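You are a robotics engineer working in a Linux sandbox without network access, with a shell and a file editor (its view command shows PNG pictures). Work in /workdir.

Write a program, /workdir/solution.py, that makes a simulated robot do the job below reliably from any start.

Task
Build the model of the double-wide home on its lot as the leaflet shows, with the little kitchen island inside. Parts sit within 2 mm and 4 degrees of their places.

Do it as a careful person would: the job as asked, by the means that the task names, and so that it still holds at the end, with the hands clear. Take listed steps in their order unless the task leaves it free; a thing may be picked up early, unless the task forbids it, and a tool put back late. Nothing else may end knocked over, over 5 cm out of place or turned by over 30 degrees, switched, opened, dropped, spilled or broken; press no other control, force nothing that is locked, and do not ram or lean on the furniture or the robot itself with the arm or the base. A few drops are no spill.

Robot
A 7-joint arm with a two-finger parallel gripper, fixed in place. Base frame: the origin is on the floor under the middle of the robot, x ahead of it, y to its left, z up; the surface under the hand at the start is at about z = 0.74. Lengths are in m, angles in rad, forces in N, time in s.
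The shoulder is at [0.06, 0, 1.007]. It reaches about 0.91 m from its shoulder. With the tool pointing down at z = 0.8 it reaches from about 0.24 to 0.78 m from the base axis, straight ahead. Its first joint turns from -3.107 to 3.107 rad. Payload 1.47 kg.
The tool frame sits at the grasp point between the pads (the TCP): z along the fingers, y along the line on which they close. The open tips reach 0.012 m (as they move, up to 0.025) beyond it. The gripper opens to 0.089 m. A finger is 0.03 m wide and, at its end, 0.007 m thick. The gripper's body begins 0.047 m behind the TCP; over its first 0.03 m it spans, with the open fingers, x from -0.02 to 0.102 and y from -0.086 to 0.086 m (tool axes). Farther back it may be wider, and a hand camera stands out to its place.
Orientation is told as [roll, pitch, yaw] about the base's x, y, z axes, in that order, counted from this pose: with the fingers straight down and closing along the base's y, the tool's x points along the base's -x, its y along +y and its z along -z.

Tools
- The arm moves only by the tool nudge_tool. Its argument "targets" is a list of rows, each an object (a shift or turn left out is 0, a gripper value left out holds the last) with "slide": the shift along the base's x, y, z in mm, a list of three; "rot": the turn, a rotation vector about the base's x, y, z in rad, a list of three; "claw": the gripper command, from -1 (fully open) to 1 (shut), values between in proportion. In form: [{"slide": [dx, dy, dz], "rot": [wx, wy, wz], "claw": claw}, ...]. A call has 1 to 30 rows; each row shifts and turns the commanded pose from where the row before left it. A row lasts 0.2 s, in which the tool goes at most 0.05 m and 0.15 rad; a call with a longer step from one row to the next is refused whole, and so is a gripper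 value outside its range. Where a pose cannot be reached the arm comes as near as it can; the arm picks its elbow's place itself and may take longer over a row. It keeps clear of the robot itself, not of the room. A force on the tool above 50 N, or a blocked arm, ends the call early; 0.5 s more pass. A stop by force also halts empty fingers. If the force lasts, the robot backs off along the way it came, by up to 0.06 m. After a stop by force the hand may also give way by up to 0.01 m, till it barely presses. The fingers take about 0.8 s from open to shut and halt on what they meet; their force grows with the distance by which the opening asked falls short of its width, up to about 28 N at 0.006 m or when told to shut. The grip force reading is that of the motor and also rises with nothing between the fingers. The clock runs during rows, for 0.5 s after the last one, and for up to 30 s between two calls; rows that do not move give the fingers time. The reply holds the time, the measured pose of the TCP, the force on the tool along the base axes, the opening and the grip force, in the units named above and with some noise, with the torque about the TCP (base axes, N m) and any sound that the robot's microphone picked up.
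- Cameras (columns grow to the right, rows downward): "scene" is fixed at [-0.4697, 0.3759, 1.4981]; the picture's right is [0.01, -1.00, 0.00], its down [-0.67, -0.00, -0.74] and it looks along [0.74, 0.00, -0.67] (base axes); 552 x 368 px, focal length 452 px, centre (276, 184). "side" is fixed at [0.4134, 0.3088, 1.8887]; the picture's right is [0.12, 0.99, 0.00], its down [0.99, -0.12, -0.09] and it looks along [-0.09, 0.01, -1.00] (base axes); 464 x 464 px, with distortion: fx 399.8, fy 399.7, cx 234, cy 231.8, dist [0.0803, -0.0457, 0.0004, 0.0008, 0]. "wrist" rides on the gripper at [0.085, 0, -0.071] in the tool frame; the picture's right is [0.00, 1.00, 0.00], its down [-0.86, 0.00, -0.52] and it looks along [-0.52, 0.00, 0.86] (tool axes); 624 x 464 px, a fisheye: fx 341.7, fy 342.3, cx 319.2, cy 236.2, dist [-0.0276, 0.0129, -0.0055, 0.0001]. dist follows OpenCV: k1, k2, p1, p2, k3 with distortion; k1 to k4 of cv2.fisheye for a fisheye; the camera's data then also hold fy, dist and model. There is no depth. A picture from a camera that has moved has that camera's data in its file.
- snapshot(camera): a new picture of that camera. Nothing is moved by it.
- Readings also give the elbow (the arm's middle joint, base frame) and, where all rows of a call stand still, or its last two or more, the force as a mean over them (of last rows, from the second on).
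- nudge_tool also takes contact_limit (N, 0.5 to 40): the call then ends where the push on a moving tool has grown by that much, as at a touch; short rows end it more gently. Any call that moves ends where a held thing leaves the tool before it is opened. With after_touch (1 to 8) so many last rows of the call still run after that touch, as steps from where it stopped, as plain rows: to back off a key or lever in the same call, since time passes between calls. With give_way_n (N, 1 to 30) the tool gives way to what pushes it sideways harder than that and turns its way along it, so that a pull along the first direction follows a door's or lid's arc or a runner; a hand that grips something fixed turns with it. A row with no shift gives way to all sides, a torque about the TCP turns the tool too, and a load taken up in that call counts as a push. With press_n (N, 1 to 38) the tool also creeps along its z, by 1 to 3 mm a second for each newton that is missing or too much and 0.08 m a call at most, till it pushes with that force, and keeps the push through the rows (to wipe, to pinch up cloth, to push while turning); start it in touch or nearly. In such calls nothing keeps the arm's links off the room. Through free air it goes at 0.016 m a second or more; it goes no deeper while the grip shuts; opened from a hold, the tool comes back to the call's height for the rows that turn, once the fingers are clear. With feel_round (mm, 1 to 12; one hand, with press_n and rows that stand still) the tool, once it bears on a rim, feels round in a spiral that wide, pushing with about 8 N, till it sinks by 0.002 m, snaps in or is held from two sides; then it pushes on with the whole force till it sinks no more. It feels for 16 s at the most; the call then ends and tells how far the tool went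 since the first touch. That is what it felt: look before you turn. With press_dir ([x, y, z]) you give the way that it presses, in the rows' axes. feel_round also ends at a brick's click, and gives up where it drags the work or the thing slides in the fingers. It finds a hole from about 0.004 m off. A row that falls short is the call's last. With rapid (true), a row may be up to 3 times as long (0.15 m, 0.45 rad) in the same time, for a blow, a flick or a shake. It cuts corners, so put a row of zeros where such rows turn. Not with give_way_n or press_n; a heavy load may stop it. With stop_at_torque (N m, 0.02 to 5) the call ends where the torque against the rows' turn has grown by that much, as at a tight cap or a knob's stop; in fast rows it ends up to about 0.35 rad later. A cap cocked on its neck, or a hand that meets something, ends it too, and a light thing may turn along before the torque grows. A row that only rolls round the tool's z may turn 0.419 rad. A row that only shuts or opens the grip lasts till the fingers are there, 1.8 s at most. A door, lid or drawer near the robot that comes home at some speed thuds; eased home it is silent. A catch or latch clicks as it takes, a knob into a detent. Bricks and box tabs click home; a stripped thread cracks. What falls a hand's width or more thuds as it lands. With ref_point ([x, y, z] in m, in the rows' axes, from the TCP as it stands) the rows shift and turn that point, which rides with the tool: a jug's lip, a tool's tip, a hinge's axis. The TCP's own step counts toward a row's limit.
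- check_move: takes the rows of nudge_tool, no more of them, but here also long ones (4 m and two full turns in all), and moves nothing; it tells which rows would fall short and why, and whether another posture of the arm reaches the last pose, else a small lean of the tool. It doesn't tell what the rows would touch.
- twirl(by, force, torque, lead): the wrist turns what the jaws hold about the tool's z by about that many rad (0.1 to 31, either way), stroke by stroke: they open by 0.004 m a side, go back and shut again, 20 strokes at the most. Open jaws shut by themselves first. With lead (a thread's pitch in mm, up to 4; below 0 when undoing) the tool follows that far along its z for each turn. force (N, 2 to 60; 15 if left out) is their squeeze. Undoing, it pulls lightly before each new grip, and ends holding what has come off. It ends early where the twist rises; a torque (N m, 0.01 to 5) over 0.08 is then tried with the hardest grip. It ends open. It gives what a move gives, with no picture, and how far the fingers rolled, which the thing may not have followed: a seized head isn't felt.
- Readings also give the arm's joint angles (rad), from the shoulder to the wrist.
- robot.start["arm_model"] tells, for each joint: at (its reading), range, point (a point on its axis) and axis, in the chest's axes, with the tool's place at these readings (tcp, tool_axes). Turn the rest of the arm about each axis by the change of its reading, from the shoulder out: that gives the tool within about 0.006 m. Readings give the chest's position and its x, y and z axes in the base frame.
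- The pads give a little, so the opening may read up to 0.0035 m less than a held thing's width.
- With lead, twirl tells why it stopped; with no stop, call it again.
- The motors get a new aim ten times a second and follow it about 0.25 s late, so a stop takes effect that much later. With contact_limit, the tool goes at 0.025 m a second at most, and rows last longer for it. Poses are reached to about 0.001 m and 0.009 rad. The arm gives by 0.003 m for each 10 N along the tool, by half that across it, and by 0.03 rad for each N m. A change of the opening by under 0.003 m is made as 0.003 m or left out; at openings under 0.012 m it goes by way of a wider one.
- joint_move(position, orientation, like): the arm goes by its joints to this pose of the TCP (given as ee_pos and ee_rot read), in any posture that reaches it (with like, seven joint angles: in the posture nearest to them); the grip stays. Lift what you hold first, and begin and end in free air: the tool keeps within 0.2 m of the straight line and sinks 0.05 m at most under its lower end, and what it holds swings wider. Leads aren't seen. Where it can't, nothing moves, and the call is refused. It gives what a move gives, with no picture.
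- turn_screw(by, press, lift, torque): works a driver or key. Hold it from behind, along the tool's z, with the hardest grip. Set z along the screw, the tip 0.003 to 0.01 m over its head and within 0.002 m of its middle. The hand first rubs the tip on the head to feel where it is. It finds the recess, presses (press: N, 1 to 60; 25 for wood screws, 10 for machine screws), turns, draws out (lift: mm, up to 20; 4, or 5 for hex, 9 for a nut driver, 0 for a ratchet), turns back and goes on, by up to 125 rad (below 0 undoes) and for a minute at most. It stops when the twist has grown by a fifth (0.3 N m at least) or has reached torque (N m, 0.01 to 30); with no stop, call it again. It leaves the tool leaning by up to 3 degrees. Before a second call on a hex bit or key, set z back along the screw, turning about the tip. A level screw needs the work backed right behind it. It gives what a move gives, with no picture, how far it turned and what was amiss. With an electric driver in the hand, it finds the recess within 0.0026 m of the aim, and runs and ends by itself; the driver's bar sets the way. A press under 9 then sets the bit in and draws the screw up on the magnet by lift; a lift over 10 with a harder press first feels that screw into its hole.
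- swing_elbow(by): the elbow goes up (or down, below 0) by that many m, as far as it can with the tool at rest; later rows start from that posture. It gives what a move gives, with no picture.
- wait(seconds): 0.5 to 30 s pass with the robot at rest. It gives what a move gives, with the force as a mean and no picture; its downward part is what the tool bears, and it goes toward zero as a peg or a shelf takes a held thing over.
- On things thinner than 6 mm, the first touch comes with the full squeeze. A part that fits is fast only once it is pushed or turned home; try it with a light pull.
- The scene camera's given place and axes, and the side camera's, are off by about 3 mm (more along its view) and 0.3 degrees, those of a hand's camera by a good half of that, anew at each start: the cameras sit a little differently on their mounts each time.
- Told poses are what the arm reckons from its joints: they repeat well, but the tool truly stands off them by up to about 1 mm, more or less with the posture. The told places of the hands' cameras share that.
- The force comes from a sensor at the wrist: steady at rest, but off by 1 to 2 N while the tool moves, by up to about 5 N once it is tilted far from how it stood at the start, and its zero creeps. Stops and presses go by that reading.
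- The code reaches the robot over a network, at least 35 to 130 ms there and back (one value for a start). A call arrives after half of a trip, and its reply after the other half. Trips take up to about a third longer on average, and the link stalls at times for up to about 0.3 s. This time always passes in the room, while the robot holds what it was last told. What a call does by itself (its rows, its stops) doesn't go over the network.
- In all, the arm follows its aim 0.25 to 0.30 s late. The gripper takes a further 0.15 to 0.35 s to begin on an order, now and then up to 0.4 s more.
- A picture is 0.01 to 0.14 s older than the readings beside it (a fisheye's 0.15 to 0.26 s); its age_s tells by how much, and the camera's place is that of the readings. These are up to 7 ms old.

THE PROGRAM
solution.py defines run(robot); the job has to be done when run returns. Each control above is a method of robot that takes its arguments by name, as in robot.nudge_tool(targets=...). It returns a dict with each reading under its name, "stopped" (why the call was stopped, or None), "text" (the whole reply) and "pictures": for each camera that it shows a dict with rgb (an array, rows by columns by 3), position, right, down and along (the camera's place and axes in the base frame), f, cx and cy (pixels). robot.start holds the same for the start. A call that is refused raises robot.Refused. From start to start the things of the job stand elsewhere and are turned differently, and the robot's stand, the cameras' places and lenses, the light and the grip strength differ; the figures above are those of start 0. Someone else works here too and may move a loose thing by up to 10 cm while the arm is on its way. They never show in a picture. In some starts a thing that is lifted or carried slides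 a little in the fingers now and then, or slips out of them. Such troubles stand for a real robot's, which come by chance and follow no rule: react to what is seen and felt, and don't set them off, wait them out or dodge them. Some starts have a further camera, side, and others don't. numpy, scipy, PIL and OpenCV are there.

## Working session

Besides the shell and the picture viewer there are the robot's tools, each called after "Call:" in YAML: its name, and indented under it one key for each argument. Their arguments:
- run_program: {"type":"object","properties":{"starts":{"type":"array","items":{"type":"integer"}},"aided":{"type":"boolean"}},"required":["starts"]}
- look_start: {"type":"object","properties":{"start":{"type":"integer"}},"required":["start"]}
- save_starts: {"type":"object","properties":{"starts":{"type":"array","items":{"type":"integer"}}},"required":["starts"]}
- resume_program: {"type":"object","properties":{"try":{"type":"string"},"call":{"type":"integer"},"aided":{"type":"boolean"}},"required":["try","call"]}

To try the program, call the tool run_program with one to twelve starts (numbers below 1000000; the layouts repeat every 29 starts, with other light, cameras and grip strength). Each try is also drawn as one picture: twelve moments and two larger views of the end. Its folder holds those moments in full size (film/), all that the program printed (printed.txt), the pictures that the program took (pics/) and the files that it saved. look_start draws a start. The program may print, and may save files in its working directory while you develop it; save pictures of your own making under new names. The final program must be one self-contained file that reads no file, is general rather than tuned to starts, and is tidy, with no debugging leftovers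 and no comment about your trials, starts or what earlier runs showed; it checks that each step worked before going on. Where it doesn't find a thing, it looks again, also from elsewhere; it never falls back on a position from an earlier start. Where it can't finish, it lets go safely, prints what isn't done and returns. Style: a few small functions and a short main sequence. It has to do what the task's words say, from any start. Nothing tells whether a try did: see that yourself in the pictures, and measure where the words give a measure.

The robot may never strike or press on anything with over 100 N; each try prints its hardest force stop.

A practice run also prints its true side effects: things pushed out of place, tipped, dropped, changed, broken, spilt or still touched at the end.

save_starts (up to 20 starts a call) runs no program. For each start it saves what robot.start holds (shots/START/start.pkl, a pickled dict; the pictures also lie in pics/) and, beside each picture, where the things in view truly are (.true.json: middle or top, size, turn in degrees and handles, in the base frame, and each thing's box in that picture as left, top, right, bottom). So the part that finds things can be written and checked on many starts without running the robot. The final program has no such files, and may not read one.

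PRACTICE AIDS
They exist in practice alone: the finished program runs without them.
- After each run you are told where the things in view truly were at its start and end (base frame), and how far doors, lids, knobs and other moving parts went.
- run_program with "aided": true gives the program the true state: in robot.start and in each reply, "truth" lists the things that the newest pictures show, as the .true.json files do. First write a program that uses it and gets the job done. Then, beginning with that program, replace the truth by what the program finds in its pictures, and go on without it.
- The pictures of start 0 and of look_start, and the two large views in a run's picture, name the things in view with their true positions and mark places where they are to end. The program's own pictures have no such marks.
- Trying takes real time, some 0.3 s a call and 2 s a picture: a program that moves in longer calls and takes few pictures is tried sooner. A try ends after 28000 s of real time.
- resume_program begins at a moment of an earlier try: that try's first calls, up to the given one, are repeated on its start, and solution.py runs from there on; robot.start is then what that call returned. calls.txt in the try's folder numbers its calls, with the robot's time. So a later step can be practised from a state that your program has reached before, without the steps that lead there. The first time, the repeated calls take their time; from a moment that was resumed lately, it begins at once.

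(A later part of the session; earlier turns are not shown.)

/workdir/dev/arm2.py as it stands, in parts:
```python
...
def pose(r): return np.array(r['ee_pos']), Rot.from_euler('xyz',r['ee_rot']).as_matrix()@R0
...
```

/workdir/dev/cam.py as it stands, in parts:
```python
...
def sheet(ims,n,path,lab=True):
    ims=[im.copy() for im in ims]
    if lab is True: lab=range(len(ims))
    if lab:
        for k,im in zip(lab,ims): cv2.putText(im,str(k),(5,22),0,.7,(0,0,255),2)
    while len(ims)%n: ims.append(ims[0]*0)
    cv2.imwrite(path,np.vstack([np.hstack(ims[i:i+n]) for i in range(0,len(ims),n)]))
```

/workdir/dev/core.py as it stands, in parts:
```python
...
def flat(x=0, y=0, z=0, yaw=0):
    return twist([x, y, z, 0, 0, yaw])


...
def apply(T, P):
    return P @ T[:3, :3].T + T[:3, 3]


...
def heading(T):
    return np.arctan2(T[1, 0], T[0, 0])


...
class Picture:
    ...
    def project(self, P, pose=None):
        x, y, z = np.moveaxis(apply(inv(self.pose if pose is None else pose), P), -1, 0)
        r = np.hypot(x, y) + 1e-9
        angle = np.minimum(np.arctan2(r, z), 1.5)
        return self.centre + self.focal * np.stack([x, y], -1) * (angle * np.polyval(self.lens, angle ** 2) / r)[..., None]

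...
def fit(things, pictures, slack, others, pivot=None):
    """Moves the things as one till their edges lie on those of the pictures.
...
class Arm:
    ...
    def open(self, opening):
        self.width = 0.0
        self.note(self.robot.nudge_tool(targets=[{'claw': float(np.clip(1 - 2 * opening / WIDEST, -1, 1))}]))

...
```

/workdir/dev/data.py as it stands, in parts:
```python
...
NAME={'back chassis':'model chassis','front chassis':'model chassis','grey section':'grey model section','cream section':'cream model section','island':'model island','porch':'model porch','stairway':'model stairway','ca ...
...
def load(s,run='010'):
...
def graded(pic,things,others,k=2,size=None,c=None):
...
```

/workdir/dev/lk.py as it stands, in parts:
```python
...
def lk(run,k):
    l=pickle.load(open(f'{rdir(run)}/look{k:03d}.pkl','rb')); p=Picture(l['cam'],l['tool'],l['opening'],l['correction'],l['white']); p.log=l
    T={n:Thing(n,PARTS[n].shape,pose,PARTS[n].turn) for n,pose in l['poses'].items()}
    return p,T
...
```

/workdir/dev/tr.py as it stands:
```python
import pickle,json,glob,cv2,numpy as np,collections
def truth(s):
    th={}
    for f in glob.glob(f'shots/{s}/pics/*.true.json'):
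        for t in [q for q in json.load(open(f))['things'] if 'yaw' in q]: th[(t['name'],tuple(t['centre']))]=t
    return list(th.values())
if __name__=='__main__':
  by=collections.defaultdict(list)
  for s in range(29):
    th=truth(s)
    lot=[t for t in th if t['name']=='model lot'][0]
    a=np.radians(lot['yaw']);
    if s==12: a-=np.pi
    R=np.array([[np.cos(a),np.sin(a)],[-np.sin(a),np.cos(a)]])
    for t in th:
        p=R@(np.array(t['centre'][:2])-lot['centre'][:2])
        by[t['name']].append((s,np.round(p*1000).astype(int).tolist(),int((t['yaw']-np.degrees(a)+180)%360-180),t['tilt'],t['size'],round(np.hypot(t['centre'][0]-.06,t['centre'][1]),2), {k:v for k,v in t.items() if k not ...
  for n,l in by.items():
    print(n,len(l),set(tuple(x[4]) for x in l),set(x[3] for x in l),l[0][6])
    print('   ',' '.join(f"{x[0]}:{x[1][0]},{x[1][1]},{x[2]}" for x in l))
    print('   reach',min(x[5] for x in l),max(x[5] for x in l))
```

```bash
cd /workdir; cat dev/w_log.py; echo ------; cat dev/w_chaos0.py; echo ------; cat dev/build.py dev/tv.sh dev/lk.py dev/data.py; ls runs; ls runs/018* | head -50
```

```text
# ---- development logging wrapper
import pickle as _pk, time as _tm, sys as _sys
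np.set_printoptions(precision=2,suppress=True,linewidth=170)
_NAME={'back chassis':'model chassis','front chassis':'model chassis','grey section':'grey model section','cream section':'cream model section','island':'model island','porch':'model porch','stairway':'model stairway','canopy':'porch canopy','sign':'yard sign','tree':'model tree','lot':'model lot','leaflet':'model leaflet'}
_G=dict(n=0,t=0,site=None,truth=None,reply=None,pic=-1)
_out=open('trace.txt','w')
def _p(*a): print(f"[{_G['n']} t{_G['t']:.0f} c{_tm.process_time():.0f}]",*a,file=_out,flush=True)
class _Robot:
    def __init__(s,r): s.r=r; s.start=r.start; s.Refused=r.Refused
    def __getattr__(s,k):
        f=getattr(s.r,k)
        def g(**kw):
            try: r=f(**kw)
            except s.r.Refused as e: _p('REFUSED',k,str(e)[:200]); raise
            _G['n']+=1; _G['t']=r.get('time',_G['t']); _G['reply']=r
            if r.get('truth'): _G['truth']=r['truth']
            if k=='nudge_tool':
                rows=kw['targets']; sh=np.sum([x.get('slide',[0,0,0]) for x in rows],0)
                if 'contact_limit' in kw or r['stopped'] or 'claw' in rows[0] or 'press_n' in kw: _p('   nudge',sh,rows[0].get('claw',''),'->',1000*np.array(r['ee_pos']),'F',np.array(r['wrist_force']),'op',round(1000*r['opening'],1),(r['stopped'] or '').replace('; the commanded pose is now the measured one',''),*[l[32:] for l in r['text'].split('\n') if l.startswith('the tool went')])
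            elif r.get('stopped'): _p('  ',k,r['stopped'])
            t=r.get('text','')
            for line in t.split('\n'):
                if any(w in line.lower() for w in('sound','heard','thud','click','microphone')): _p('   ',line[:150])
            return r
        return g
def _terr(th):
    c=[t for t in _G['truth'] or [] if t['name']==_NAME.get(th.name,th.name)]
    if not c or th.pose is None: return ''
    mid=apply(th.pose,(th.shape.low+th.shape.high)/2); t=min(c,key=lambda t:norm(1000*np.array(t['centre'])-mid))
    per=np.degrees(th.turn); return f"truth-est {1000*np.array(t['centre'])-mid} yaw {(t['yaw']-np.degrees(heading(th.pose))+per/2)%per-per/2:.1f} tilt {t['tilt']}"
_look=Site.look
def look(self):
    p=_look(self); _G['pic']+=1; _G['site']=self
    _pk.dump(dict(cam={k:v for k,v in _G['reply']['pictures']['wrist'].items()},tool=p.tool,opening=self.arm.opening,q=self.arm.q,correction=self.correction,white=p.white,truth=_G['truth'],poses={t.name:t.pose for t in self.things()},built=[t.name for t in self.built],held=self.arm.width and self.held.name,by=_sys._getframe(1).f_code.co_name),open(f"look{_G['pic']:03d}.pkl",'wb'))
    x=''
    if self.arm.width and _G['truth']:
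        th=self.held; c=[t for t in _G['truth'] if t['name']==_NAME.get(th.name,th.name)]
        if c:
            mid=apply(th.pose,(th.shape.low+th.shape.high)/2); t=min(c,key=lambda t:norm(1000*np.array(t['centre'])-mid)); x=f"INHAND {apply(inv(p.tool),1000*np.array(t['centre']))-apply(inv(_G['grip0']),(th.shape.low+th.shape.high)/2)} tilt {t['tilt']}"
    _p(f"look {_G['pic']}",_sys._getframe(1).f_code.co_name,x); return p
Site.look=look
_fit=Picture.fit
def fit(self,things,slack,others,pivot=None):
    a=things[0].pose; pv=a if pivot is None else pivot; r=_fit(self,things,slack,others,pivot); by=_sys._getframe(1).f_code.co_name
    if by not in('judge',):
        d=untwist(inv(pv)@things[0].pose@inv(a)@pv); _p(f'   fit {things[0].name}+{len(things)-1} {r[0]:.2f}/{r[1]}',d[:3],1000*d[3:],_terr(things[0]))
    return r
Picture.fit=fit
_judge=judge
def judge(thing,pictures,others):
    a=thing.pose; r=_judge(thing,pictures,others)
    if _sys._getframe(1).f_code.co_name!='identify': _p(f'   judge {thing.name} {r:.2f}',untwist(inv(a)@thing.pose)[[0,1,2,5]],_terr(thing))
    return r
_identify=identify
def identify(things,*a,**k):
    r=_identify(things,*a,**k)
    for t in things: _p('   identify',t.name,'-' if t.pose is None else t.pose[:3,3],_terr(t))
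    return r
_plan=plan
def plan(part,*a,**k):
    r=_plan(part,*a,**k); _p('PLAN',part.name,f'{r[0]:.1f}','' if r[1] is None else f'w{r[2]} at {r[1][:3,3]} pitch {np.degrees(np.arcsin(r[1][2,0])):.0f} head {np.degrees(heading(r[1])):.0f}'); return r
plan.__name__='plan'
_cal=calibrate
def calibrate(*a): X=_cal(*a); v=untwist(X); _p('CALIB',v[:3],1000*v[3:]); return X
_init=Failed.__init__
def _finit(self,*a): _init(self,*a); _p('FAILED',*a)
Failed.__init__=_finit
_slide=Arm.slide
def slide(self,goal,*a,**k):
    d=untwist(goal@inv(self.tool)); sh=(goal-self.tool)[:3,3]; _slide(self,goal,*a,**k)
    if _sys._getframe(1).f_code.co_name=='insert' and 'contact_limit' in k: _G['home']=goal[2,3]+2
_feel=Arm.feel
def feel(self): a=self.tool[2,3]-_G['home']; _feel(self); _p(f'   FEEL from {a:.1f} to {self.tool[2,3]-_G["home"]:.1f}')
Arm.feel=feel
Arm.slide=slide
_run=run
def run(robot):
    _run(_Robot(robot)); _p('END')

_pick=pick
def pick(site,*a):
    _pick(site,*a); _G['grip0']=site.grip
------
_R=np.random.default_rng(int(1e4*abs(np.sum(__import__('os').getpid()))))
def _drop(site,tool):
    arm=site.arm; site.climb(); stops=approach(tool,site.balls(),site.fixtures)
    path=route(arm.q,stops[0],site.balls(),[slab(CRUISE-20)]+site.fixtures)
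    qs=np.vstack([between(a,b,6) for a,b in zip(path,path[1:])]); P=link_frames(qs)[6][0]; s=np.r_[0,np.cumsum(norm(np.diff(P,axis=0),axis=1))]
    k=int(np.searchsorted(s,_R.uniform(0,max(s[-1]-70,1)))); k=min(k,len(qs)-2); d=unit(P[min(k+8,len(P)-1)]-P[k])
    if k>2: site.travel(qs[k])
    v=_R.uniform(8,30); w=arm.width; arm.width=0.0; arm.aim=None
    arm.note(arm.robot.nudge_tool(targets=[{'slide':(v*d).tolist(),'claw':float(1-2*(w+8)/WIDEST)}]*3))
    _p('CHAOS',site.held.name,f'at {s[k]:.0f} of {s[-1]:.0f} v {5*v:.0f}'); raise Failed('it slipped out of the fingers')
_insert=insert
def insert(site,part,which):
    if not hasattr(part,'dropped'): part.dropped=True; _drop(site,part.seats()[which]@site.grip)
    _insert(site,part,which)
def search(site,parts,near=None):
    if near is None: return
    back=heading(site.table)+np.pi/2; missing=[p for p in parts if p.pose is None and not hasattr(p,'gone')]
    views=[p for p in (site.look_at(near,280,back),site.look_at(near,260,back+1.3,0.4),site.look_at(near,260,back-1.3,0.4)) if p]
    _pk.dump(dict(looks=list(range(_G['pic']-len(views)+1,_G['pic']+1)),names=[p.name for p in missing],near=near),open(f"case{_G['pic']:03d}.pkl",'wb'))
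    if missing: identify(missing,views,site.things(),site.on_table)
    for p in missing:
        if p.pose is None: p.gone=True
def _run(robot):
    site=Site(robot); site.arm.rise(max(1100-site.arm.tool[2,3],0)); survey(site)
    skip=_R.integers(0,9)
    for k,part in enumerate(site.parts):
        if k<skip: part.dropped=True
        if part.holder not in site.built: continue
        try: install(site,part)
        except Failed: pass
    site.climb()
------
import glob,sys
src='\n\n'.join(open(f).read() for f in sorted(glob.glob('/workdir/src/*.py')))
open('/workdir/dev/core.py','w').write(src)
if len(sys.argv)>1:
    open('/workdir/solution.py','w').write(src+('' if sys.argv[1]=='final' else '\n\n'+open('/workdir/dev/'+sys.argv[1]).read()))
#!/bin/bash
# tv.sh run [grep pattern]
cat $(ls -d /workdir/runs/$1* | tail -1)/trace.txt | sed 's/stopped in row \([0-9]*\): the force on the tool changed.*/TOUCH\1/; s/truth-est/T/; s/  */ /g; s/\[ /[/g; s/^\[\([0-9]*\) t[0-9]* c[0-9]*\]/\1/' | grep -E "${2:-.}"
from data import *
import glob
PARTS={p.name:p for p in kit(None)}; PARTS['lot']=Thing('lot',SHAPES['model lot']); PARTS['leaflet']=Thing('leaflet',SHAPES['model leaflet'])
def rdir(run): return sorted(glob.glob(f'/workdir/runs/{run}*'))[-1]
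def lk(run,k):
    l=pickle.load(open(f'{rdir(run)}/look{k:03d}.pkl','rb')); p=Picture(l['cam'],l['tool'],l['opening'],l['correction'],l['white']); p.log=l
    T={n:Thing(n,PARTS[n].shape,pose,PARTS[n].turn) for n,pose in l['poses'].items()}
    return p,T
if __name__=='__main__':
    run=sys.argv[1]; ims=[]
    for a in sys.argv[2:]:
        p,T=lk(run,int(a.rstrip('o'))); ims.append(overlay(p,list(T.values()) if a.endswith('o') else [],k=1))
    C.sheet(ims,min(3,len(ims)),'/workdir/view/a.png',sys.argv[2:])
import sys,pickle,time; sys.path.insert(0,'/workdir/dev')
from core import *
import cam as C
np.set_printoptions(precision=2,suppress=True,linewidth=170)
NAME={'back chassis':'model chassis','front chassis':'model chassis','grey section':'grey model section','cream section':'cream model section','island':'model island','porch':'model porch','stairway':'model stairway','canopy':'porch canopy','sign':'yard sign','tree':'model tree','lot':'model lot','leaflet':'model leaflet'}
SHAPES={'model lot':lot_shape(),'model leaflet':leaflet_shape(),**{NAME.get(p.name,p.name):p.shape for p in kit(None)}}
def tp(t):
    T=flat(t['centre'][0]*1000,t['centre'][1]*1000,t['foot_top_z'][0]*1000,np.radians(t['yaw']))
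    return T@flat(y=2) if 'roof' in t['name'] else T
def load(s,run='010'):
    L=pickle.load(open(f'/workdir/runs/{run}_start{s}/log.pkl','rb'))
    pics=[Picture(l['cam'],l['tool'],l['opening'],np.eye(4),np.ones(3)) for l in L]
    T={}
    for l in L:
        for t in l['truth']:
            if t['name'] in SHAPES: T[(t['name'],tuple(t['centre']) if t['name']=='model chassis' else 0)]=Thing(t['name'],SHAPES[t['name']],tp(t))
    p=pics[1]; lot=T['model lot',0]; white=np.median(p.sample(p.project(apply(lot.pose,stripe(-90,90,40,12)))),0)
    for p in pics: p.white=white
    return pics,list(T.values())
def overlay(pic,things,others=(),k=2,col=(0,0,255)):
    im=cv2.resize(C.bright(pic.image[...,::-1],.7),None,fx=k,fy=k,interpolation=cv2.INTER_CUBIC)
    if things:
      P,D=pic.edges(things,others)
      for u in (pic.project(P)+.5)*k-.5: cv2.circle(im,tuple(u.round().astype(int)),0 if k<2 else 1,col,-1)
    return im
def err(a,b,sym=1):
    v=untwist(inv(a)@b); per=2*np.pi/sym if sym else 1e-9
    return np.r_[v[:3],np.degrees((heading(inv(a)@b)+per/2)%per-per/2)]
SYM={'model chassis':2,'model island':2,'ridge cap':2,'model porch':2,'porch canopy':2,'yard sign':2,'model tree':0}

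def truths(s,k,run='010'):
    L=pickle.load(open(f'/workdir/runs/{run}_start{s}/log.pkl','rb'))
    return [Thing(t['name'],SHAPES[t['name']],tp(t)) for t in L[k]['truth'] if t['name'] in SHAPES]
def close(run,name,X=np.zeros(6)):
    out=[]
    for l in pickle.load(open(f'/workdir/runs/{run}/log.pkl','rb')):
        if not l['tag'].startswith(name) or 'under' in l['tag']: continue
        if 'read' in l:
            r=l['read']; tool=frame(1000*np.array(r['ee_pos']),Rotation.from_euler('xyz',r['ee_rot']).as_matrix())@DOWN; op=r['opening']*1000
        else: tool,op=l['tool'],l['opening']
        p=Picture(l['cam'],tool,op,twist(X),np.array([95.,90,85])); T=[Thing(t['name'],SHAPES[t['name']],tp(t)) for t in l['truth'] if t['name'] in SHAPES]
        me=[t for t in T if t.name==name]
        if me: out.append((p,min(me,key=lambda t:norm(t.pose[:3,3]-tool[:3,3])),T,l['tag']))
    return out
def graded(pic,things,others,k=2,size=None,c=None):
    im=cv2.resize(C.bright(pic.image[...,::-1],.7),None,fx=k,fy=k,interpolation=cv2.INTER_CUBIC)
    if things:
        P,D=pic.edges(things,others)
        if len(P):
            g=(pic.cues(things,others,np.eye(4),1)[2]*[.5,1,1,1,.5]).max(1)
            for u,v in zip((pic.project(P)+.5)*k-.5,g): cv2.circle(im,tuple(u.round().astype(int)),1 if k>1 else 0,(0,int(255*v),int(255*(1-v))),-1)
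    return im if size is None else cv2.getRectSubPix(im,(int(size[0]*k),int(size[1]*k)),tuple(map(float,(c+.5)*k)))
003_start9
004_start9
005_start11
006_start11
007_start14
007_start21
007_start24
008_start14
008_start21
008_start24
009_start14
010_start29
010_start30
010_start33
010_start36
010_start41
010_start43
010_start50
010_start55
011_start9
012_start9
013_start9
014_start9
015_start1
015_start9
016_start1
016_start2
016_start3
016_start4
017_start2
018_start10
018_start12
018_start5
018_start6
018_start7
018_start8
runs/018_start10:
calls.txt
film
film.png
look000.pkl
look001.pkl
look002.pkl
look003.pkl
look004.pkl
look005.pkl
look006.pkl
look007.pkl
look008.pkl
look009.pkl
look010.pkl
look011.pkl
look012.pkl
look013.pkl
look014.pkl
look015.pkl
look016.pkl
look017.pkl
look018.pkl
look019.pkl
look020.pkl
look021.pkl
look022.pkl
look023.pkl
pics
printed.txt
solution.py
trace.txt

runs/018_start12:
calls.txt
case019.pkl
case025.pkl
case031.pkl
case035.pkl
case041.pkl
case047.pkl
film
film.png
look000.pkl
look001.pkl
look002.pkl
look003.pkl
look004.pkl
look005.pkl
look006.pkl
```

```bash
cd /workdir; cat dev/t16.py; echo -----; cat dev/t21.py; echo ----; cat start0/pics/000_scene.true.json 2>/dev/null | head -60; ls start0/pics shots/0 shots/0/pics
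```

```text
from data import *
from tr import truth
for s in map(int,sys.argv[1:]):
    T=[t for t in truth(s) if t['name'] in SHAPES]; by=lambda n:[tp(t) for t in T if t['name']==n]
    lot=Thing('lot',SHAPES['model lot'],by('model lot')[0]); L=(by('model leaflet') or [lot.pose@flat(0,185)])[0]
    fixed=[obstacle(L,bar(-210,210,(-47,0),(47,0),(3,300),(8,300)),box(-2000,2000,112,500,0,1000),box(-2000,2000,96,500,0,68))]
    parts=kit(lot); line=[]; t0=time.time()
    for p in parts:
        c=by(NAME.get(p.name,p.name)); p.pose=c[-1 if p.name=='front chassis' else 0] if c else None
    for p in parts:
        if p.pose is None: p.pose=p.seats()[0]; line.append('?'); continue
        c,g,w,goal=plan(p,p.seats(),[lot]+fixed+[u for u in parts if u.pose is not None])
        r=norm(p.pose[:2,3]-SHOULDER[:2])
        if g is None: line.append(f'{p.name[:6]}:NONE(r{r:.0f})'); goal=p.seats()[0]
        else:
            W=inv(lot.pose)@goal@g; line.append(f'{p.name[:6]}:{c:.1f}'+'RBLF'[int(round(heading(W)/np.pi*2))%4]+(f'{np.degrees(np.arcsin(W[2,0])):+.0f}' if abs(W[2,0])>.01 else ''))
        p.pose=goal
    print(s,f'{time.time()-t0:.0f}s',*line,flush=True)
-----
from t20 import *
for kind in('lot','held'):
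  tr=trials(kind,110)
  for c,p,th,o,pv,slack,sup,poses,d in tr:
    for x,q in zip(th,poses): x.pose=pv@twist(d)@inv(pv)@q
    s,n=fit(th,[p],slack,o,pv); e=untwist(inv(pv)@th[0].pose@inv(poses[0])@pv)
    if s<sup-.06: print(c,th[0].name,n,round(sup,2),round(s,2),d/slack,e/slack)
p,T=lk('016_start2',53); t=T['chimney roof']; o=list(T.values()); a=t.pose
for sl in ((2,.4,4,.003,.05,.003),(2.5,.4,4,.003,.07,.003),(3,1,4,.02,.07,.02)):
    t.pose=a; print(fit([t],[p],sl,o,p.tool),untwist(inv(p.tool)@t.pose@inv(a)@p.tool))
p,T=lk('016_start2',56); t=T['chimney roof']; o=list(T.values()); a=T['grey section'].pose@flat(z=34)
for sl in ((.5,.5,.5,.003,.003,.003),(2,2,3,.08,.02,.02)):
    t.pose=a; print(fit([t],[p],sl,o),untwist(inv(a)@t.pose))
----
shots/0:
pics
start.pkl

shots/0/pics:
000_scene.json
000_scene.png
000_scene.true.json
000_side.json
000_side.png
000_side.true.json
000_wrist.json
000_wrist.png
000_wrist.true.json

start0/pics:
000_scene.json
000_scene.png
000_side.json
000_side.png
000_wrist.json
000_wrist.png
```

View /workdir/start0/pics/000_scene.png

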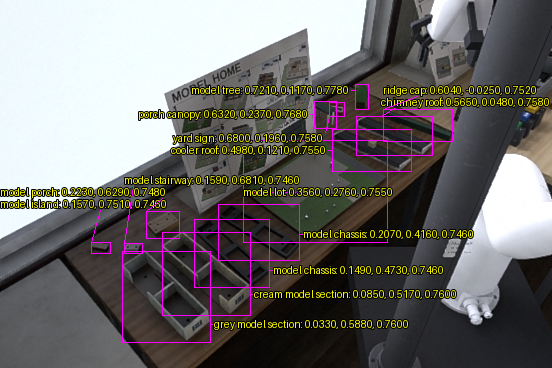

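```bash
cd /workdir; cat > dev/t22.py <<'E'
from lk import *
for d in sorted(glob.glob('/workdir/runs/018*')):
    run=d.split('/')[-1]
    for f in sorted(glob.glob(d+'/case*.pkl')):
        c=pickle.load(open(f,'rb'))
        if not c['looks']: print(run,f[-7:-4],'no looks'); continue
        L=[lk(run,k) for k in c['looks']]; T=L[-1][1]
        tr={}
        for p,_ in L:
            for t in p.log['truth']: tr[t['name'],tuple(np.round(t['centre'],2)) if 'chassis' in t['name'] else 0]=t
        for n in c['names']:
            ts=[t for (m,_),t in tr.items() if m==NAME.get(n,n)]
            for t in ts:
                pos=apply(inv(T['lot'].pose),1000*np.array(t['centre']))
                print(run,f[-7:-4],len(L),n,'inlot',pos.round(),'from near',(1000*np.array(t['centre'])-c['near'])[:2].round(),'tilt',t['tilt'],'z',np.round(1000*np.array(t['foot_top_z'])-740))
            if not ts: print(run,f[-7:-4],n,'not in view')
print(t)
E
export OMP_NUM_THREADS=1 OPENBLAS_NUM_THREADS=1; python3 dev/build.py; python3 dev/t22.py
```

```text
018_start12 019 3 front chassis inlot [ 1. 68. 18.] from near [ 106. -253.] tilt 0 z [12. 24.]
018_start12 019 3 front chassis inlot [286. -30.   7.] from near [-62.  -2.] tilt 0 z [ 0. 12.]
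018_start12 019 3 grey section inlot [240. -93.  31.] from near [12. 20.] tilt 11 z [ 0. 59.]
018_start12 019 3 ridge cap inlot [-401.   54.   10.] from near [ 434. -485.] tilt 0 z [ 0. 25.]
018_start12 025 3 cream section inlot [133. -63.  36.] from near [-27.  34.] tilt 12 z [ 0. 72.]
018_start12 031 3 porch inlot [ 360. -259.   16.] from near [ -8. 135.] tilt 162 z [ 0. 28.]
018_start12 035 3 stairway inlot [ 375. -291.    8.] from near [ 4. 36.] tilt 0 z [ 0. 12.]
018_start12 041 3 sign inlot [-450. -132.    4.] from near [154.   2.] tilt 99 z [-4. 15.]
018_start12 047 3 tree inlot [-383.  -92.   16.] from near [ 83. -36.] tilt 90 z [-2. 38.]
018_start5 012 3 back chassis inlot [-66.  51.  18.] from near [-33.  16.] tilt 0 z [12. 24.]
018_start5 012 3 back chassis inlot [-269.  -27.    6.] from near [-226.  116.] tilt 0 z [ 0. 12.]
018_start5 012 3 island inlot [-289.  201.    6.] from near [-68. 282.] tilt 0 z [ 0. 13.]
018_start5 018 3 front chassis inlot [-66.  51.  18.] from near [124. -65.] tilt 0 z [12. 24.]
018_start5 018 3 front chassis inlot [-210.   -1.    6.] from near [-11.   8.] tilt 0 z [ 0. 12.]
018_start6 016 3 back chassis inlot [ 2. 67. 18.] from near [ 2. -0.] tilt 0 z [12. 24.]
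018_start6 016 3 back chassis inlot [-289.   56.    7.] from near [-19. 290.] tilt 0 z [ 0. 12.]
018_start6 026 3 front chassis inlot [ 2. 61. 18.] from near [59. -2.] tilt 0 z [12. 24.]
018_start6 026 3 front chassis inlot [ 1.  5. 18.] from near [ 3. -2.] tilt 0 z [12. 24.]
018_start6 032 3 grey section inlot [-157.   24.   31.] from near [-7. 63.] tilt 9 z [ 0. 60.]
018_start6 038 3 cream section inlot [-40.  45.  59.] from near [24. 45.] tilt 9 z [24. 94.]
018_start6 044 3 ridge cap inlot [209.  67.  30.] from near [ -0. -66.] tilt 73 z [19. 43.]
018_start6 050 3 porch inlot [-76.  50.  74.] from near [ 12. -23.] tilt 149 z [51. 96.]
018_start6 056 3 stairway inlot [-498.  193.   10.] from near [-5.  6.] tilt 0 z [ 0. 12.]
018_start6 062 3 stairway inlot [-498.  189.   10.] from near [-4.  6.] tilt 0 z [ 0. 12.]
018_start6 068 3 stairway inlot [-315.   25.   17.] from near [32. 20.] tilt 90 z [ 0. 30.]
018_start6 074 3 sign inlot [151.   4.  12.] from near [-30.  14.] tilt 68 z [ 0. 27.]
018_start6 080 3 tree inlot [105. -39.  29.] from near [ -57. -127.] tilt 90 z [ 6. 54.]
018_start7 012 3 back chassis inlot [-199.  -49.    5.] from near [-32.  -0.] tilt 0 z [ 0. 12.]
018_start7 012 3 back chassis inlot [-282.  -15.    5.] from near [ 7. 80.] tilt 0 z [ 0. 12.]
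018_start7 045 3 cream section inlot [-334.  -61.   21.] from near [0. 0.] tilt 0 z [ 0. 40.]
018_start7 066 3 chimney roof inlot [242.  68.  17.] from near [ -7. -26.] tilt 0 z [ 0. 36.]
018_start7 079 3 cooler roof inlot [ 96. -72.  50.] from near [-108.  -37.] tilt 29 z [-16. 117.]
018_start7 085 3 ridge cap inlot [392.  32.  11.] from near [-2. 17.] tilt 0 z [ 0. 25.]
018_start7 095 3 ridge cap inlot [ 0. 23. 71.] from near [-16.  26.] tilt 73 z [60. 84.]
018_start7 101 3 porch inlot [-132.    6.   20.] from near [ 3. 32.] tilt 0 z [12. 28.]
018_start7 107 3 stairway inlot [-284.   64.    6.] from near [ 4. 39.] tilt 0 z [ 0. 12.]
018_start7 120 3 sign inlot [ 86. 134.   6.] from near [ 88. -40.] tilt 99 z [-4. 15.]
018_start7 126 3 tree inlot [243.  71.  17.] from near [-12. -35.] tilt 90 z [ 0. 36.]
018_start8 030 3 grey section inlot [ 2. 66. 43.] from near [2. 5.] tilt 0 z [24. 64.]
018_start8 030 3 island inlot [-346.  240.    7.] from near [-120.  374.] tilt 0 z [ 0. 13.]
018_start8 039 3 cream section inlot [-335.  -20.   21.] from near [-0.  1.] tilt 0 z [ 0. 40.]
018_start8 048 3 cream section inlot [-334.  -18.   22.] from near [-0. -1.] tilt 0 z [ 0. 40.]
018_start8 058 3 cream section inlot [-335.  -19.   19.] from near [-1.  0.] tilt 0 z [ 0. 40.]
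018_start8 067 3 cream section inlot [-338.  -18.   20.] from near [-0.  1.] tilt 0 z [ 0. 40.]
018_start8 076 3 cream section inlot [-336.  -19.   18.] from near [-0.  1.] tilt 0 z [ 0. 40.]
018_start8 085 3 cream section inlot [-335.  -19.   21.] from near [-1. -1.] tilt 0 z [ 0. 40.]
018_start8 094 3 cream section inlot [-336.  -20.   19.] from near [-1.  1.] tilt 0 z [ 0. 40.]
018_start8 100 3 ridge cap inlot [425.  56.  11.] from near [ 87. -87.] tilt 73 z [-4. 20.]
018_start8 106 3 porch inlot [-349.   78.    6.] from near [1. 2.] tilt 0 z [ 0. 16.]
018_start8 112 3 stairway inlot [-503.  171.    2.] from near [-2.  5.] tilt 0 z [ 0. 12.]
018_start8 118 3 stairway inlot [-505.  169.    2.] from near [-2.  5.] tilt 0 z [ 0. 12.]
018_start8 124 3 stairway inlot [-478.  -22.    3.] from near [-105.   22.] tilt 146 z [-7. 17.]
018_start8 130 3 sign inlot [390. 212.  19.] from near [233. -76.] tilt 0 z [ 0. 36.]
018_start8 136 3 tree inlot [ 89. 124.  18.] from near [11. 12.] tilt 90 z [-7. 43.]
{'name': 'model tree', 'centre': [0.501, 0.274, 0.758], 'size': [0.036, 0.036, 0.076], 'yaw': 50.0, 'tilt': 90, 'foot_top_z': [0.733, 0.783]}
```

```bash
cd /workdir; for r in runs/01[2-8]*; do [ -f $r/trace.txt ] || continue; echo "== $r picks $(grep -c 'nudge \[0 0 0\] 1.0' $r/trace.txt)"; dev/tv.sh $(basename $r) | grep -B3 'FAILED it slipped' | grep -v CHAOS | grep -E -B1 'left the tool|FAILED it slipped' | grep -v '^--' | cut -c1-200 | grep -B1 -A1 'left the' ; done 2>&1 | head -90
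```

```text
== runs/012_start9 picks 4
== runs/013_start9 picks 4
== runs/014_start9 picks 0
== runs/015_start1 picks 2
== runs/015_start9 picks 11
== runs/016_start1 picks 13
402 nudge [0 0 0] 1.0 -> [476.3 329.8 769.4] F [0.3 0.7 0.4] op 30.1 
406 joint_move the held thing left the tool; the commanded pose is now the measured one
406 heard: thud
== runs/016_start2 picks 15
41 nudge [0 0 0] 1.0 -> [179. 454.2 769.2] F [0.2 0. 0.1] op 12.0 
43 nudge [0. 0. 102.12] -> [179.3 454.3 879.3] F [0.1 0.2 0.2] op 0.0 stopped in row 5: the held thing left the tool; the commanded pose is now the measured one
43 FAILED it slipped out of the fingers
128 nudge [0 0 0] 1.0 -> [-10.6 699.6 777.1] F [0.1 -0.4 0.2] op 4.0 
130 nudge [0. 0. 101.45] -> [-10.6 699.1 894.3] F [0.2 0.2 0.3] op 0.0 stopped in row 5: the held thing left the tool; the commanded pose is now the measured one
130 FAILED it slipped out of the fingers
== runs/016_start3 picks 2
41 nudge [0 0 0] 1.0 -> [199.3 421.3 769.4] F [0.2 -0.1 0.6] op 12.0 
43 nudge [0. 0. 102.48] -> [199.5 420.5 886.3] F [0.2 -0.4 -0.5] op 0.0 stopped in row 5: the held thing left the tool; the commanded pose is now the measured one
43 FAILED it slipped out of the fingers
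76 nudge [0 0 0] 1.0 -> [164.1 401.9 769.2] F [0.9 -0.5 0.8] op 12.0 
79 joint_move the held thing left the tool; the commanded pose is now the measured one
79 heard: thud
== runs/016_start4 picks 15
== runs/018_start10 picks 2
== runs/018_start12 picks 6
== runs/018_start5 picks 3
== runs/018_start6 picks 11
== runs/018_start7 picks 17
== runs/018_start8 picks 17
```

```bash
cd /workdir; dev/tv.sh 016_start4 | grep -n -A45 'PLAN tree' | head -60 | cut -c1-170
```

```text
631:582 PLAN tree 0.2 w35.6 at [0. 0. 54.39] pitch 0 head -0
632-584 nudge [0 0 0] -0.027027027027027195 -> [360. 83.4 878.5] F [-0.1 0.1 0.1] op 45.9 
633-588 look 121 pick 
634-588 fit tree+0 0.65/134 [1.04 0.62 0.49] [0.41 -0.01 -4.96] T [-1.79 0.44 -3.04] yaw 14.1 tilt 0
635-589 nudge [1.05 0.59 -51.38] -> [586.9 -287.2 826.7] F [0. 0. 0.3] op 45.9 
636-591 look 122 pick 
637-591 fit tree+0 0.63/153 [0.62 -0.12 0.51] [0.54 0.21 -29.64] T [-2.41 0.6 -3.54] yaw -14.2 tilt 0
638-592 nudge [0.63 -0.16 -29.49] -> [586.9 -287.3 797.4] F [0.1 0. 0.2] op 45.9 
639-594 look 123 pick 
640-594 fit tree+0 0.64/145 [0.31 -0.17 -0.3 ] [-0.36 1.02 -83.51] T [-2.75 0.77 -3.25] yaw -9.5 tilt 0
641-595 nudge [0 0 0] 1.0 -> [586.9 -287.4 797.7] F [0.2 -0.1 0.2] op 34.7 
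642-601 look 124 sight INHAND [-2.62 -0.2 3.45] tilt 0
643-601 fit lot+12 0.80/1881 [-0.73 0.58 0.28] [1.94 7.74 5.03] T [-2.55 0.22 -0.01] yaw 0.3 tilt 0
644-601 fit tree+0 0.57/111 [0.27 0.48 0.04] [-1.03 -0.1 0.03] T [-2.77 -1.09 -3.4 ] yaw -14.3 tilt 0
645-601 fit tree+0 0.56/111 [-0.06 0.41 0.42] [-0.61 0.41 -0.01] T [-2.46 -0.97 -3.02] yaw -74.3 tilt 0
646-602 nudge [-1.27 0.46 -91.74] -> [374. 145.9 820.1] F [0.1 0.1 0.1] op 34.7 
647-604 look 125 sight INHAND [-3.12 -0.48 3.66] tilt 0
648-604 fit lot+12 0.77/860 [0.32 -1.03 -0.19] [0.71 6.44 -2.24] T [-3.09 1.08 0.3 ] yaw 0.4 tilt 0
649-604 fit tree+0 0.57/112 [-0.14 0.39 -0.01] [-0.23 -0.04 0.01] T [-3.45 -0.79 -3.61] yaw -14.8 tilt 0
650-604 fit tree+0 0.58/112 [-0.1 0.39 -0.06] [-0.16 -1.15 0.01] T [-3.47 -0.8 -3.65] yaw -74.8 tilt 0
651-605 slide insert [1.35 0.5 -0.8 ] left [1.35 0.5 -0.8 ] [-3.05 -0.99 -4.05]
652-607 look 126 sight INHAND [-3.12 -0.48 3.66] tilt 0
653-607 fit lot+12 0.79/858 [-0.46 -0.05 -0.41] [0.49 6.79 2.64] T [-2.94 1.23 0.49] yaw 0.3 tilt 0
654-607 fit tree+0 0.59/112 [-0.02 0.01 0. ] [0.24 -0. -0.02] T [-3.43 -0.77 -3.6 ] yaw -14.8 tilt 0
655-607 fit tree+0 0.58/112 [-0.07 0.02 0.04] [0. 0.9 -0.03] T [-3.42 -0.74 -3.57] yaw -74.8 tilt 0
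656-608 slide settle [0.95 0.18 -3.01] left [0.65 0.08 -0.31] [-3.58 -0.95 -1.42]
657-609 slide settle [0.65 0.08 -0.31] left [-0.05 0.98 -0.51] [-3.58 -0.95 -1.42]
658-610 slide settle [-0.05 0.98 -0.51] left [0.85 0.08 -0.31] [-3.58 -0.95 -1.42]
659-611 nudge [-0.07 -0.04 -12.5 ] -> [375.6 146.3 809.8] F [1. 0.5 0.8] op 34.7 TOUCH11
660-611 slide insert [0.78 0.04 -12.81] left [-0.62 -0.36 -5.21] [-3.93 1.26 -1.43]
661-612 slide insert [-0.54 -0.31 9.29] left [0.46 0.79 -0.11] [1.78 -3.26 -1.44]
662-614 look 127 sight INHAND [-3.16 0.12 3.86] tilt 0
663-614 fit lot+12 0.79/836 [-0.07 0.45 -0.42] [0.29 5.67 0.49] T [-2.59 -0.09 0.48] yaw 0.3 tilt 0
664-614 fit tree+0 0.59/111 [-0.19 -0.52 -0. ] [0.09 -0.12 -0.03] T [-2.66 -1.62 -3.81] yaw -14.8 tilt 0
665-614 fit tree+0 0.60/111 [-0.07 -0.5 -0.03] [0.45 -3.82 -0.05] T [-2.71 -1.63 -3.83] yaw -74.8 tilt 0
666-615 slide settle [0.25 0.52 -2.23] left [0.65 0.42 0.07] [1.08 -2.82 -0.97]
667-616 slide settle [0.65 0.42 0.07] left [0.65 0.42 -0.03] [1.08 -2.82 -0.97]
668-617 slide settle [0.65 0.42 -0.03] left [-0.45 -0.38 0.07] [1.08 -2.82 -0.97]
669-618 nudge [-0.06 -0.04 -12.5 ] -> [375.7 146.2 809.8] F [0.2 0.3 0.7] op 34.7 TOUCH10
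670-618 slide insert [-0.51 -0.42 -12.43] left [-0.71 -0.32 -5.23] [1.08 -2.82 -0.97]
671-619 slide insert [-0.64 -0.28 9.27] left [0.76 1.02 -0.03] [7.21 4.06 -2.01]
672-621 look 128 sight INHAND [-2.71 -0.07 3.56] tilt 1
673-621 fit lot+12 0.76/847 [0.32 0.06 -0.04] [2.11 4.18 -0.66] T [-2.69 -0.23 0.32] yaw 0.3 tilt 0
674-621 fit tree+0 0.56/112 [0.11 0.23 0.02] [-0.14 -0.06 0.03] T [-2.61 -1.09 -3.5 ] yaw -14.8 tilt 1
675-621 fit tree+0 0.58/112 [-0.09 0.18 0.35] [-0.04 -0.39 0. ] T [-2.4 -1.01 -3.17] yaw -74.8 tilt 1
676-622 slide settle [1.38 1.57 -1.54] left [0.68 0.77 -0.34] [9.71 3.95 -2.64]
```

```bash
cd /workdir; dev/tv.sh 016_start4 'CALIB|PLAN|INHAND|fit lot' | awk '/PLAN/{c=0} {c++; if(c<=1||c==4||c==5) print}' | cut -c1-150; cat > dev/t23.py <<'E'
from lk import *
ims=[]
for k in (121,123,125):
    p,T=lk('016_start4',k); t=T['tree']
    tr=[x for x in p.log['truth'] if x['name']=='model tree'][0]; t.pose=flat(*(1000*np.array(tr['centre'])-[0,0,38]))
    c=p.project(apply(t.pose,np.array([0,0,36.])))
    s=90 if k==121 else 240
    ims+=[cv2.resize(graded(p,x,[],3,(s,s),c),(480,480)) for x in ([],[t])]
C.sheet(ims[::2]+ims[1::2],3,'/workdir/view/a.png')
E
python3 dev/t23.py
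```

```text
29 fit lot+0 0.85/838 [0.1 -0. -0.51] [0.16 -2.07 -0.04] T [-3.56 -0.76 2.33] yaw 0.1 tilt 0
29 fit lot+0 0.92/224 [2.16 1.49 1.85] [2.24 -2.24 3.96] T [-5.22 1.14 -0.04] yaw -0.1 tilt 0
29 fit lot+0 0.89/487 [2.01 0.47 1.13] [-3.62 -2.74 -0.23] T [-4.28 1.08 0.69] yaw 0.1 tilt 0
62 PLAN back chassis 3.1 w12 at [0. 0. 29.02] pitch 0 head 90
84 look 18 sight INHAND [-0.18 0.67 -0.54] tilt 0
84 fit lot+0 0.89/382 [-0. -0.19 0.1 ] [-1.07 -0.86 0.11] T [-0.84 0.53 -0.03] yaw 0.3 tilt 0
95 PLAN front chassis 1.7 w12 at [0. 0. 31.02] pitch 0 head -90
116 look 25 sight INHAND [-0.69 -0.83 0.23] tilt 0
116 fit lot+1 0.83/1213 [-0.09 -0.16 0.12] [2.26 -0.04 1.01] T [-1.64 0.02 -0.14] yaw 0.4 tilt 0
126 PLAN grey section 2.0 w4 at [0. 2.89 43.4 ] pitch 10 head -90
148 look 32 sight INHAND [-0.9 -0.5 -0.38] tilt 0
148 fit lot+2 0.77/516 [-0.07 0.1 0.57] [-3.22 1.19 0.57] T [-1.61 -0.01 -0.35] yaw 0.4 tilt 0
187 PLAN cream section 0.8 w4 at [0. 0. 37.65] pitch 0 head 90
208 look 44 sight INHAND [-1.5 -0.83 -0.19] tilt 0
208 fit lot+3 0.84/989 [0.1 -0.24 -0.23] [4.01 -0.74 -0.9 ] T [-1.25 -0.4 0.27] yaw 0.4 tilt 0
219 PLAN island inf 
219 PLAN island 5.3 w35.9 at [0. 3.39 31.87] pitch -30 head 90
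237 PLAN island inf 
237 PLAN island 5.3 w35.9 at [0. 3.39 31.87] pitch -30 head 90
261 PLAN island 2.3 w35.9 at [0. 0. 30.37] pitch 0 head 90
282 look 58 sight INHAND [-0.57 -0.85 -0.17] tilt 0
282 fit lot+4 0.83/1739 [0.15 -0.18 0.16] [0.59 -0.62 0.57] T [-1.43 -0.39 -0.18] yaw 0.4 tilt 0
310 PLAN chimney roof 2.2 w14 at [0. -2.34 49.74] pitch 10 head -90
330 look 68 sight INHAND [-0.89 -0.63 0.36] tilt 0
330 fit lot+5 0.72/554 [-0.26 0.89 -0.28] [1.3 0.89 7.06] T [-0.26 0.07 0.19] yaw 0.1 tilt 0
339 PLAN cooler roof 1.4 w18 at [0. -6. 48.1] pitch 0 head 90
361 look 75 sight INHAND [-0.42 -0.76 0.46] tilt 0
361 fit lot+6 0.79/891 [-0.2 0.29 0.42] [-5.52 0.55 0.3 ] T [-2.04 0.36 -0.48] yaw 0.2 tilt 0
371 PLAN ridge cap 2.0 w18 at [22. 0. 41.1] pitch 0 head 180
395 look 82 sight INHAND [0.35 -0.28 0.29] tilt 1
395 fit lot+7 0.82/524 [0.17 0.65 -0.48] [-8.99 -0.49 -0.37] T [-2.19 -0. 0.12] yaw 0.4 tilt 0
404 PLAN porch 2.2 w57.8 at [0. 3.02 26.11] pitch 10 head -90
429 look 89 sight INHAND [-2.05 -0.15 1.08] tilt 0
429 fit lot+8 0.82/401 [-0.06 0.42 0.49] [7.64 0.76 -0.89] T [-2.35 0.57 -0.18] yaw 0.4 tilt 0
438 PLAN stairway 3.2 w30.0 at [-0. -7. 29.77] pitch 0 head 90
461 look 96 sight INHAND [-0.26 -0.83 -0.86] tilt 0
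461 fit lot+9 0.84/439 [0.3 0.28 0.75] [-9.02 2.15 -0.86] T [-2.61 0.66 -0.19] yaw 0.4 tilt 0
478 PLAN canopy inf 
478 PLAN canopy 1.3 w30.6 at [-1.86 0. 62.57] pitch -10 head 180
503 PLAN canopy 1.0 w55.4 at [0. 4. 57.82] pitch 0 head -90
525 look 108 sight INHAND [-0.5 -0.74 0.04] tilt 0
525 fit lot+10 0.84/587 [-0.14 -0.5 0.43] [2.46 2.15 0.09] T [-2.8 0.51 -0.27] yaw 0.4 tilt 0
535 PLAN sign 0.8 w42.0 at [0. 0. 35.77] pitch 0 head 90
557 look 115 sight INHAND [-0.26 0.17 -0.17] tilt 0
557 fit lot+11 0.78/547 [0.36 -0.08 0.4 ] [-5.91 -3.9 3.8 ] T [-2.87 0.35 -0.07] yaw 0.2 tilt 0
582 PLAN tree 0.2 w35.6 at [0. 0. 54.39] pitch 0 head -0
604 look 125 sight INHAND [-3.12 -0.48 3.66] tilt 0
604 fit lot+12 0.77/860 [0.32 -1.03 -0.19] [0.71 6.44 -2.24] T [-3.09 1.08 0.3 ] yaw 0.4 tilt 0
```

View /workdir/view/a.png

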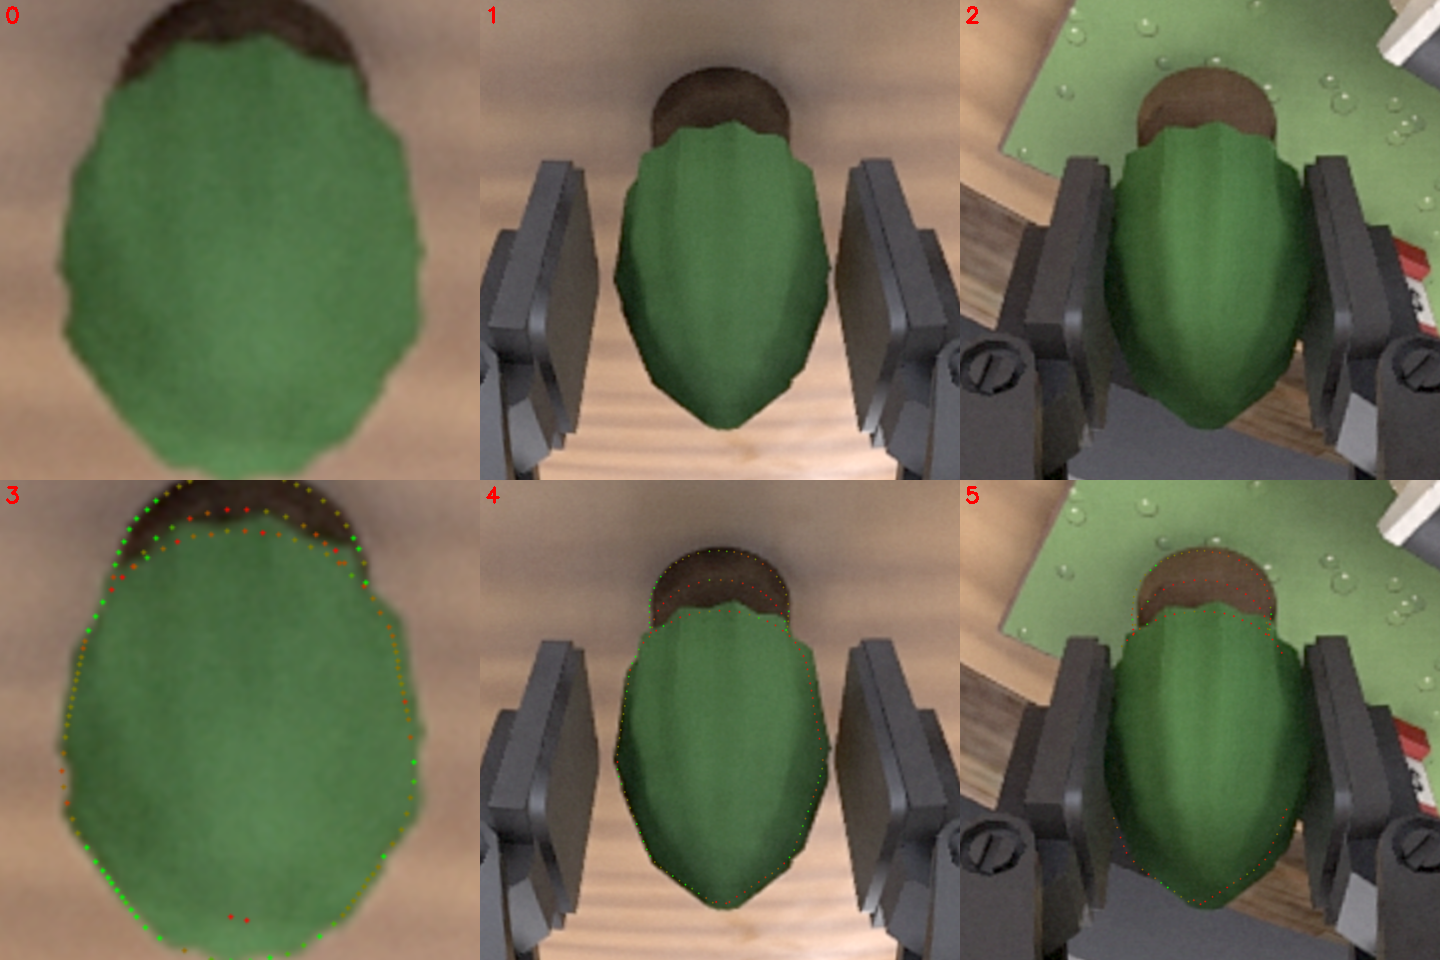

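```bash
cd /workdir; cat > dev/t23.py <<'E'
from lk import *
ims=[]
for k in (18,58,96,125):
    p,T=lk('016_start4',k)
    tr=[x for x in p.log['truth'] if x['name']=='model lot'][0]; print(tr, T['lot'].pose[:3,3],np.degrees(heading(T['lot'].pose)))
    for x in p.log['truth']:
        for n,t in T.items():
            if n in p.log['built'] and NAME.get(n,n)==x['name'] and k==125:
                d=1000*np.array(x['centre'])-apply(t.pose,(t.shape.low+t.shape.high)/2)
                if norm(d)<20: print('   ',n,d,x['yaw'])
p,T=lk('016_start4',124); b=[T[n] for n in p.log['built']]
print(fit(b,[p],(4,4,1,.004,.004,.02),list(T.values())),T['lot'].pose[:3,3],np.degrees(heading(T['lot'].pose)))
cv2.imwrite('view/a.png',graded(p,b,list(T.values()),2))
E
python3 dev/t23.py
```

```text
{'name': 'model lot', 'centre': [0.449, 0.048, 0.755], 'size': [0.29, 0.215, 0.03], 'yaw': -84.0, 'tilt': 0, 'foot_top_z': [0.74, 0.77]} [449.66  47.46 739.7 ] -84.34369508202215
{'name': 'model lot', 'centre': [0.449, 0.047, 0.755], 'size': [0.29, 0.215, 0.03], 'yaw': -84.0, 'tilt': 0, 'foot_top_z': [0.74, 0.77]} [450.57  47.57 740.01] -84.40873548223603
{'name': 'model lot', 'centre': [0.449, 0.048, 0.755], 'size': [0.29, 0.215, 0.03], 'yaw': -84.0, 'tilt': 0, 'foot_top_z': [0.74, 0.77]} [451.24  47.67 740.09] -84.39468403857202
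{'name': 'model lot', 'centre': [0.449, 0.048, 0.755], 'size': [0.29, 0.215, 0.03], 'yaw': -84.0, 'tilt': 0, 'foot_top_z': [0.74, 0.77]} [451.44  47.74 740.01] -84.32069810133116
    lot [-2.55  0.22 -0.01] -84.0
    back chassis [-1.74 -0.47  0.51] 96.0
    front chassis [-1.77 -0.    0.09] -84.0
    cream section [-1.04  0.1   0.14] -85.0
    grey section [-1.51  0.43  0.52] 96.0
    island [-2.54  0.   -0.52] -84.0
    cooler roof [-1.44  0.21 -0.37] -85.0
    chimney roof [-1.51  0.15  0.53] 96.0
    ridge cap [-1.73  0.09  0.8 ] -84.0
    porch [-0.81 -0.55 -0.43] -85.0
    stairway [-1.69 -0.09 -0.6 ] -84.0
    canopy [-0.96 -0.61 -0.43] -85.0
    sign [-1.86 -0.42 -0.57] 95.0
(np.float64(0.7927002630553434), 941) [451.44  47.7  740.  ] -84.3255508227167
```

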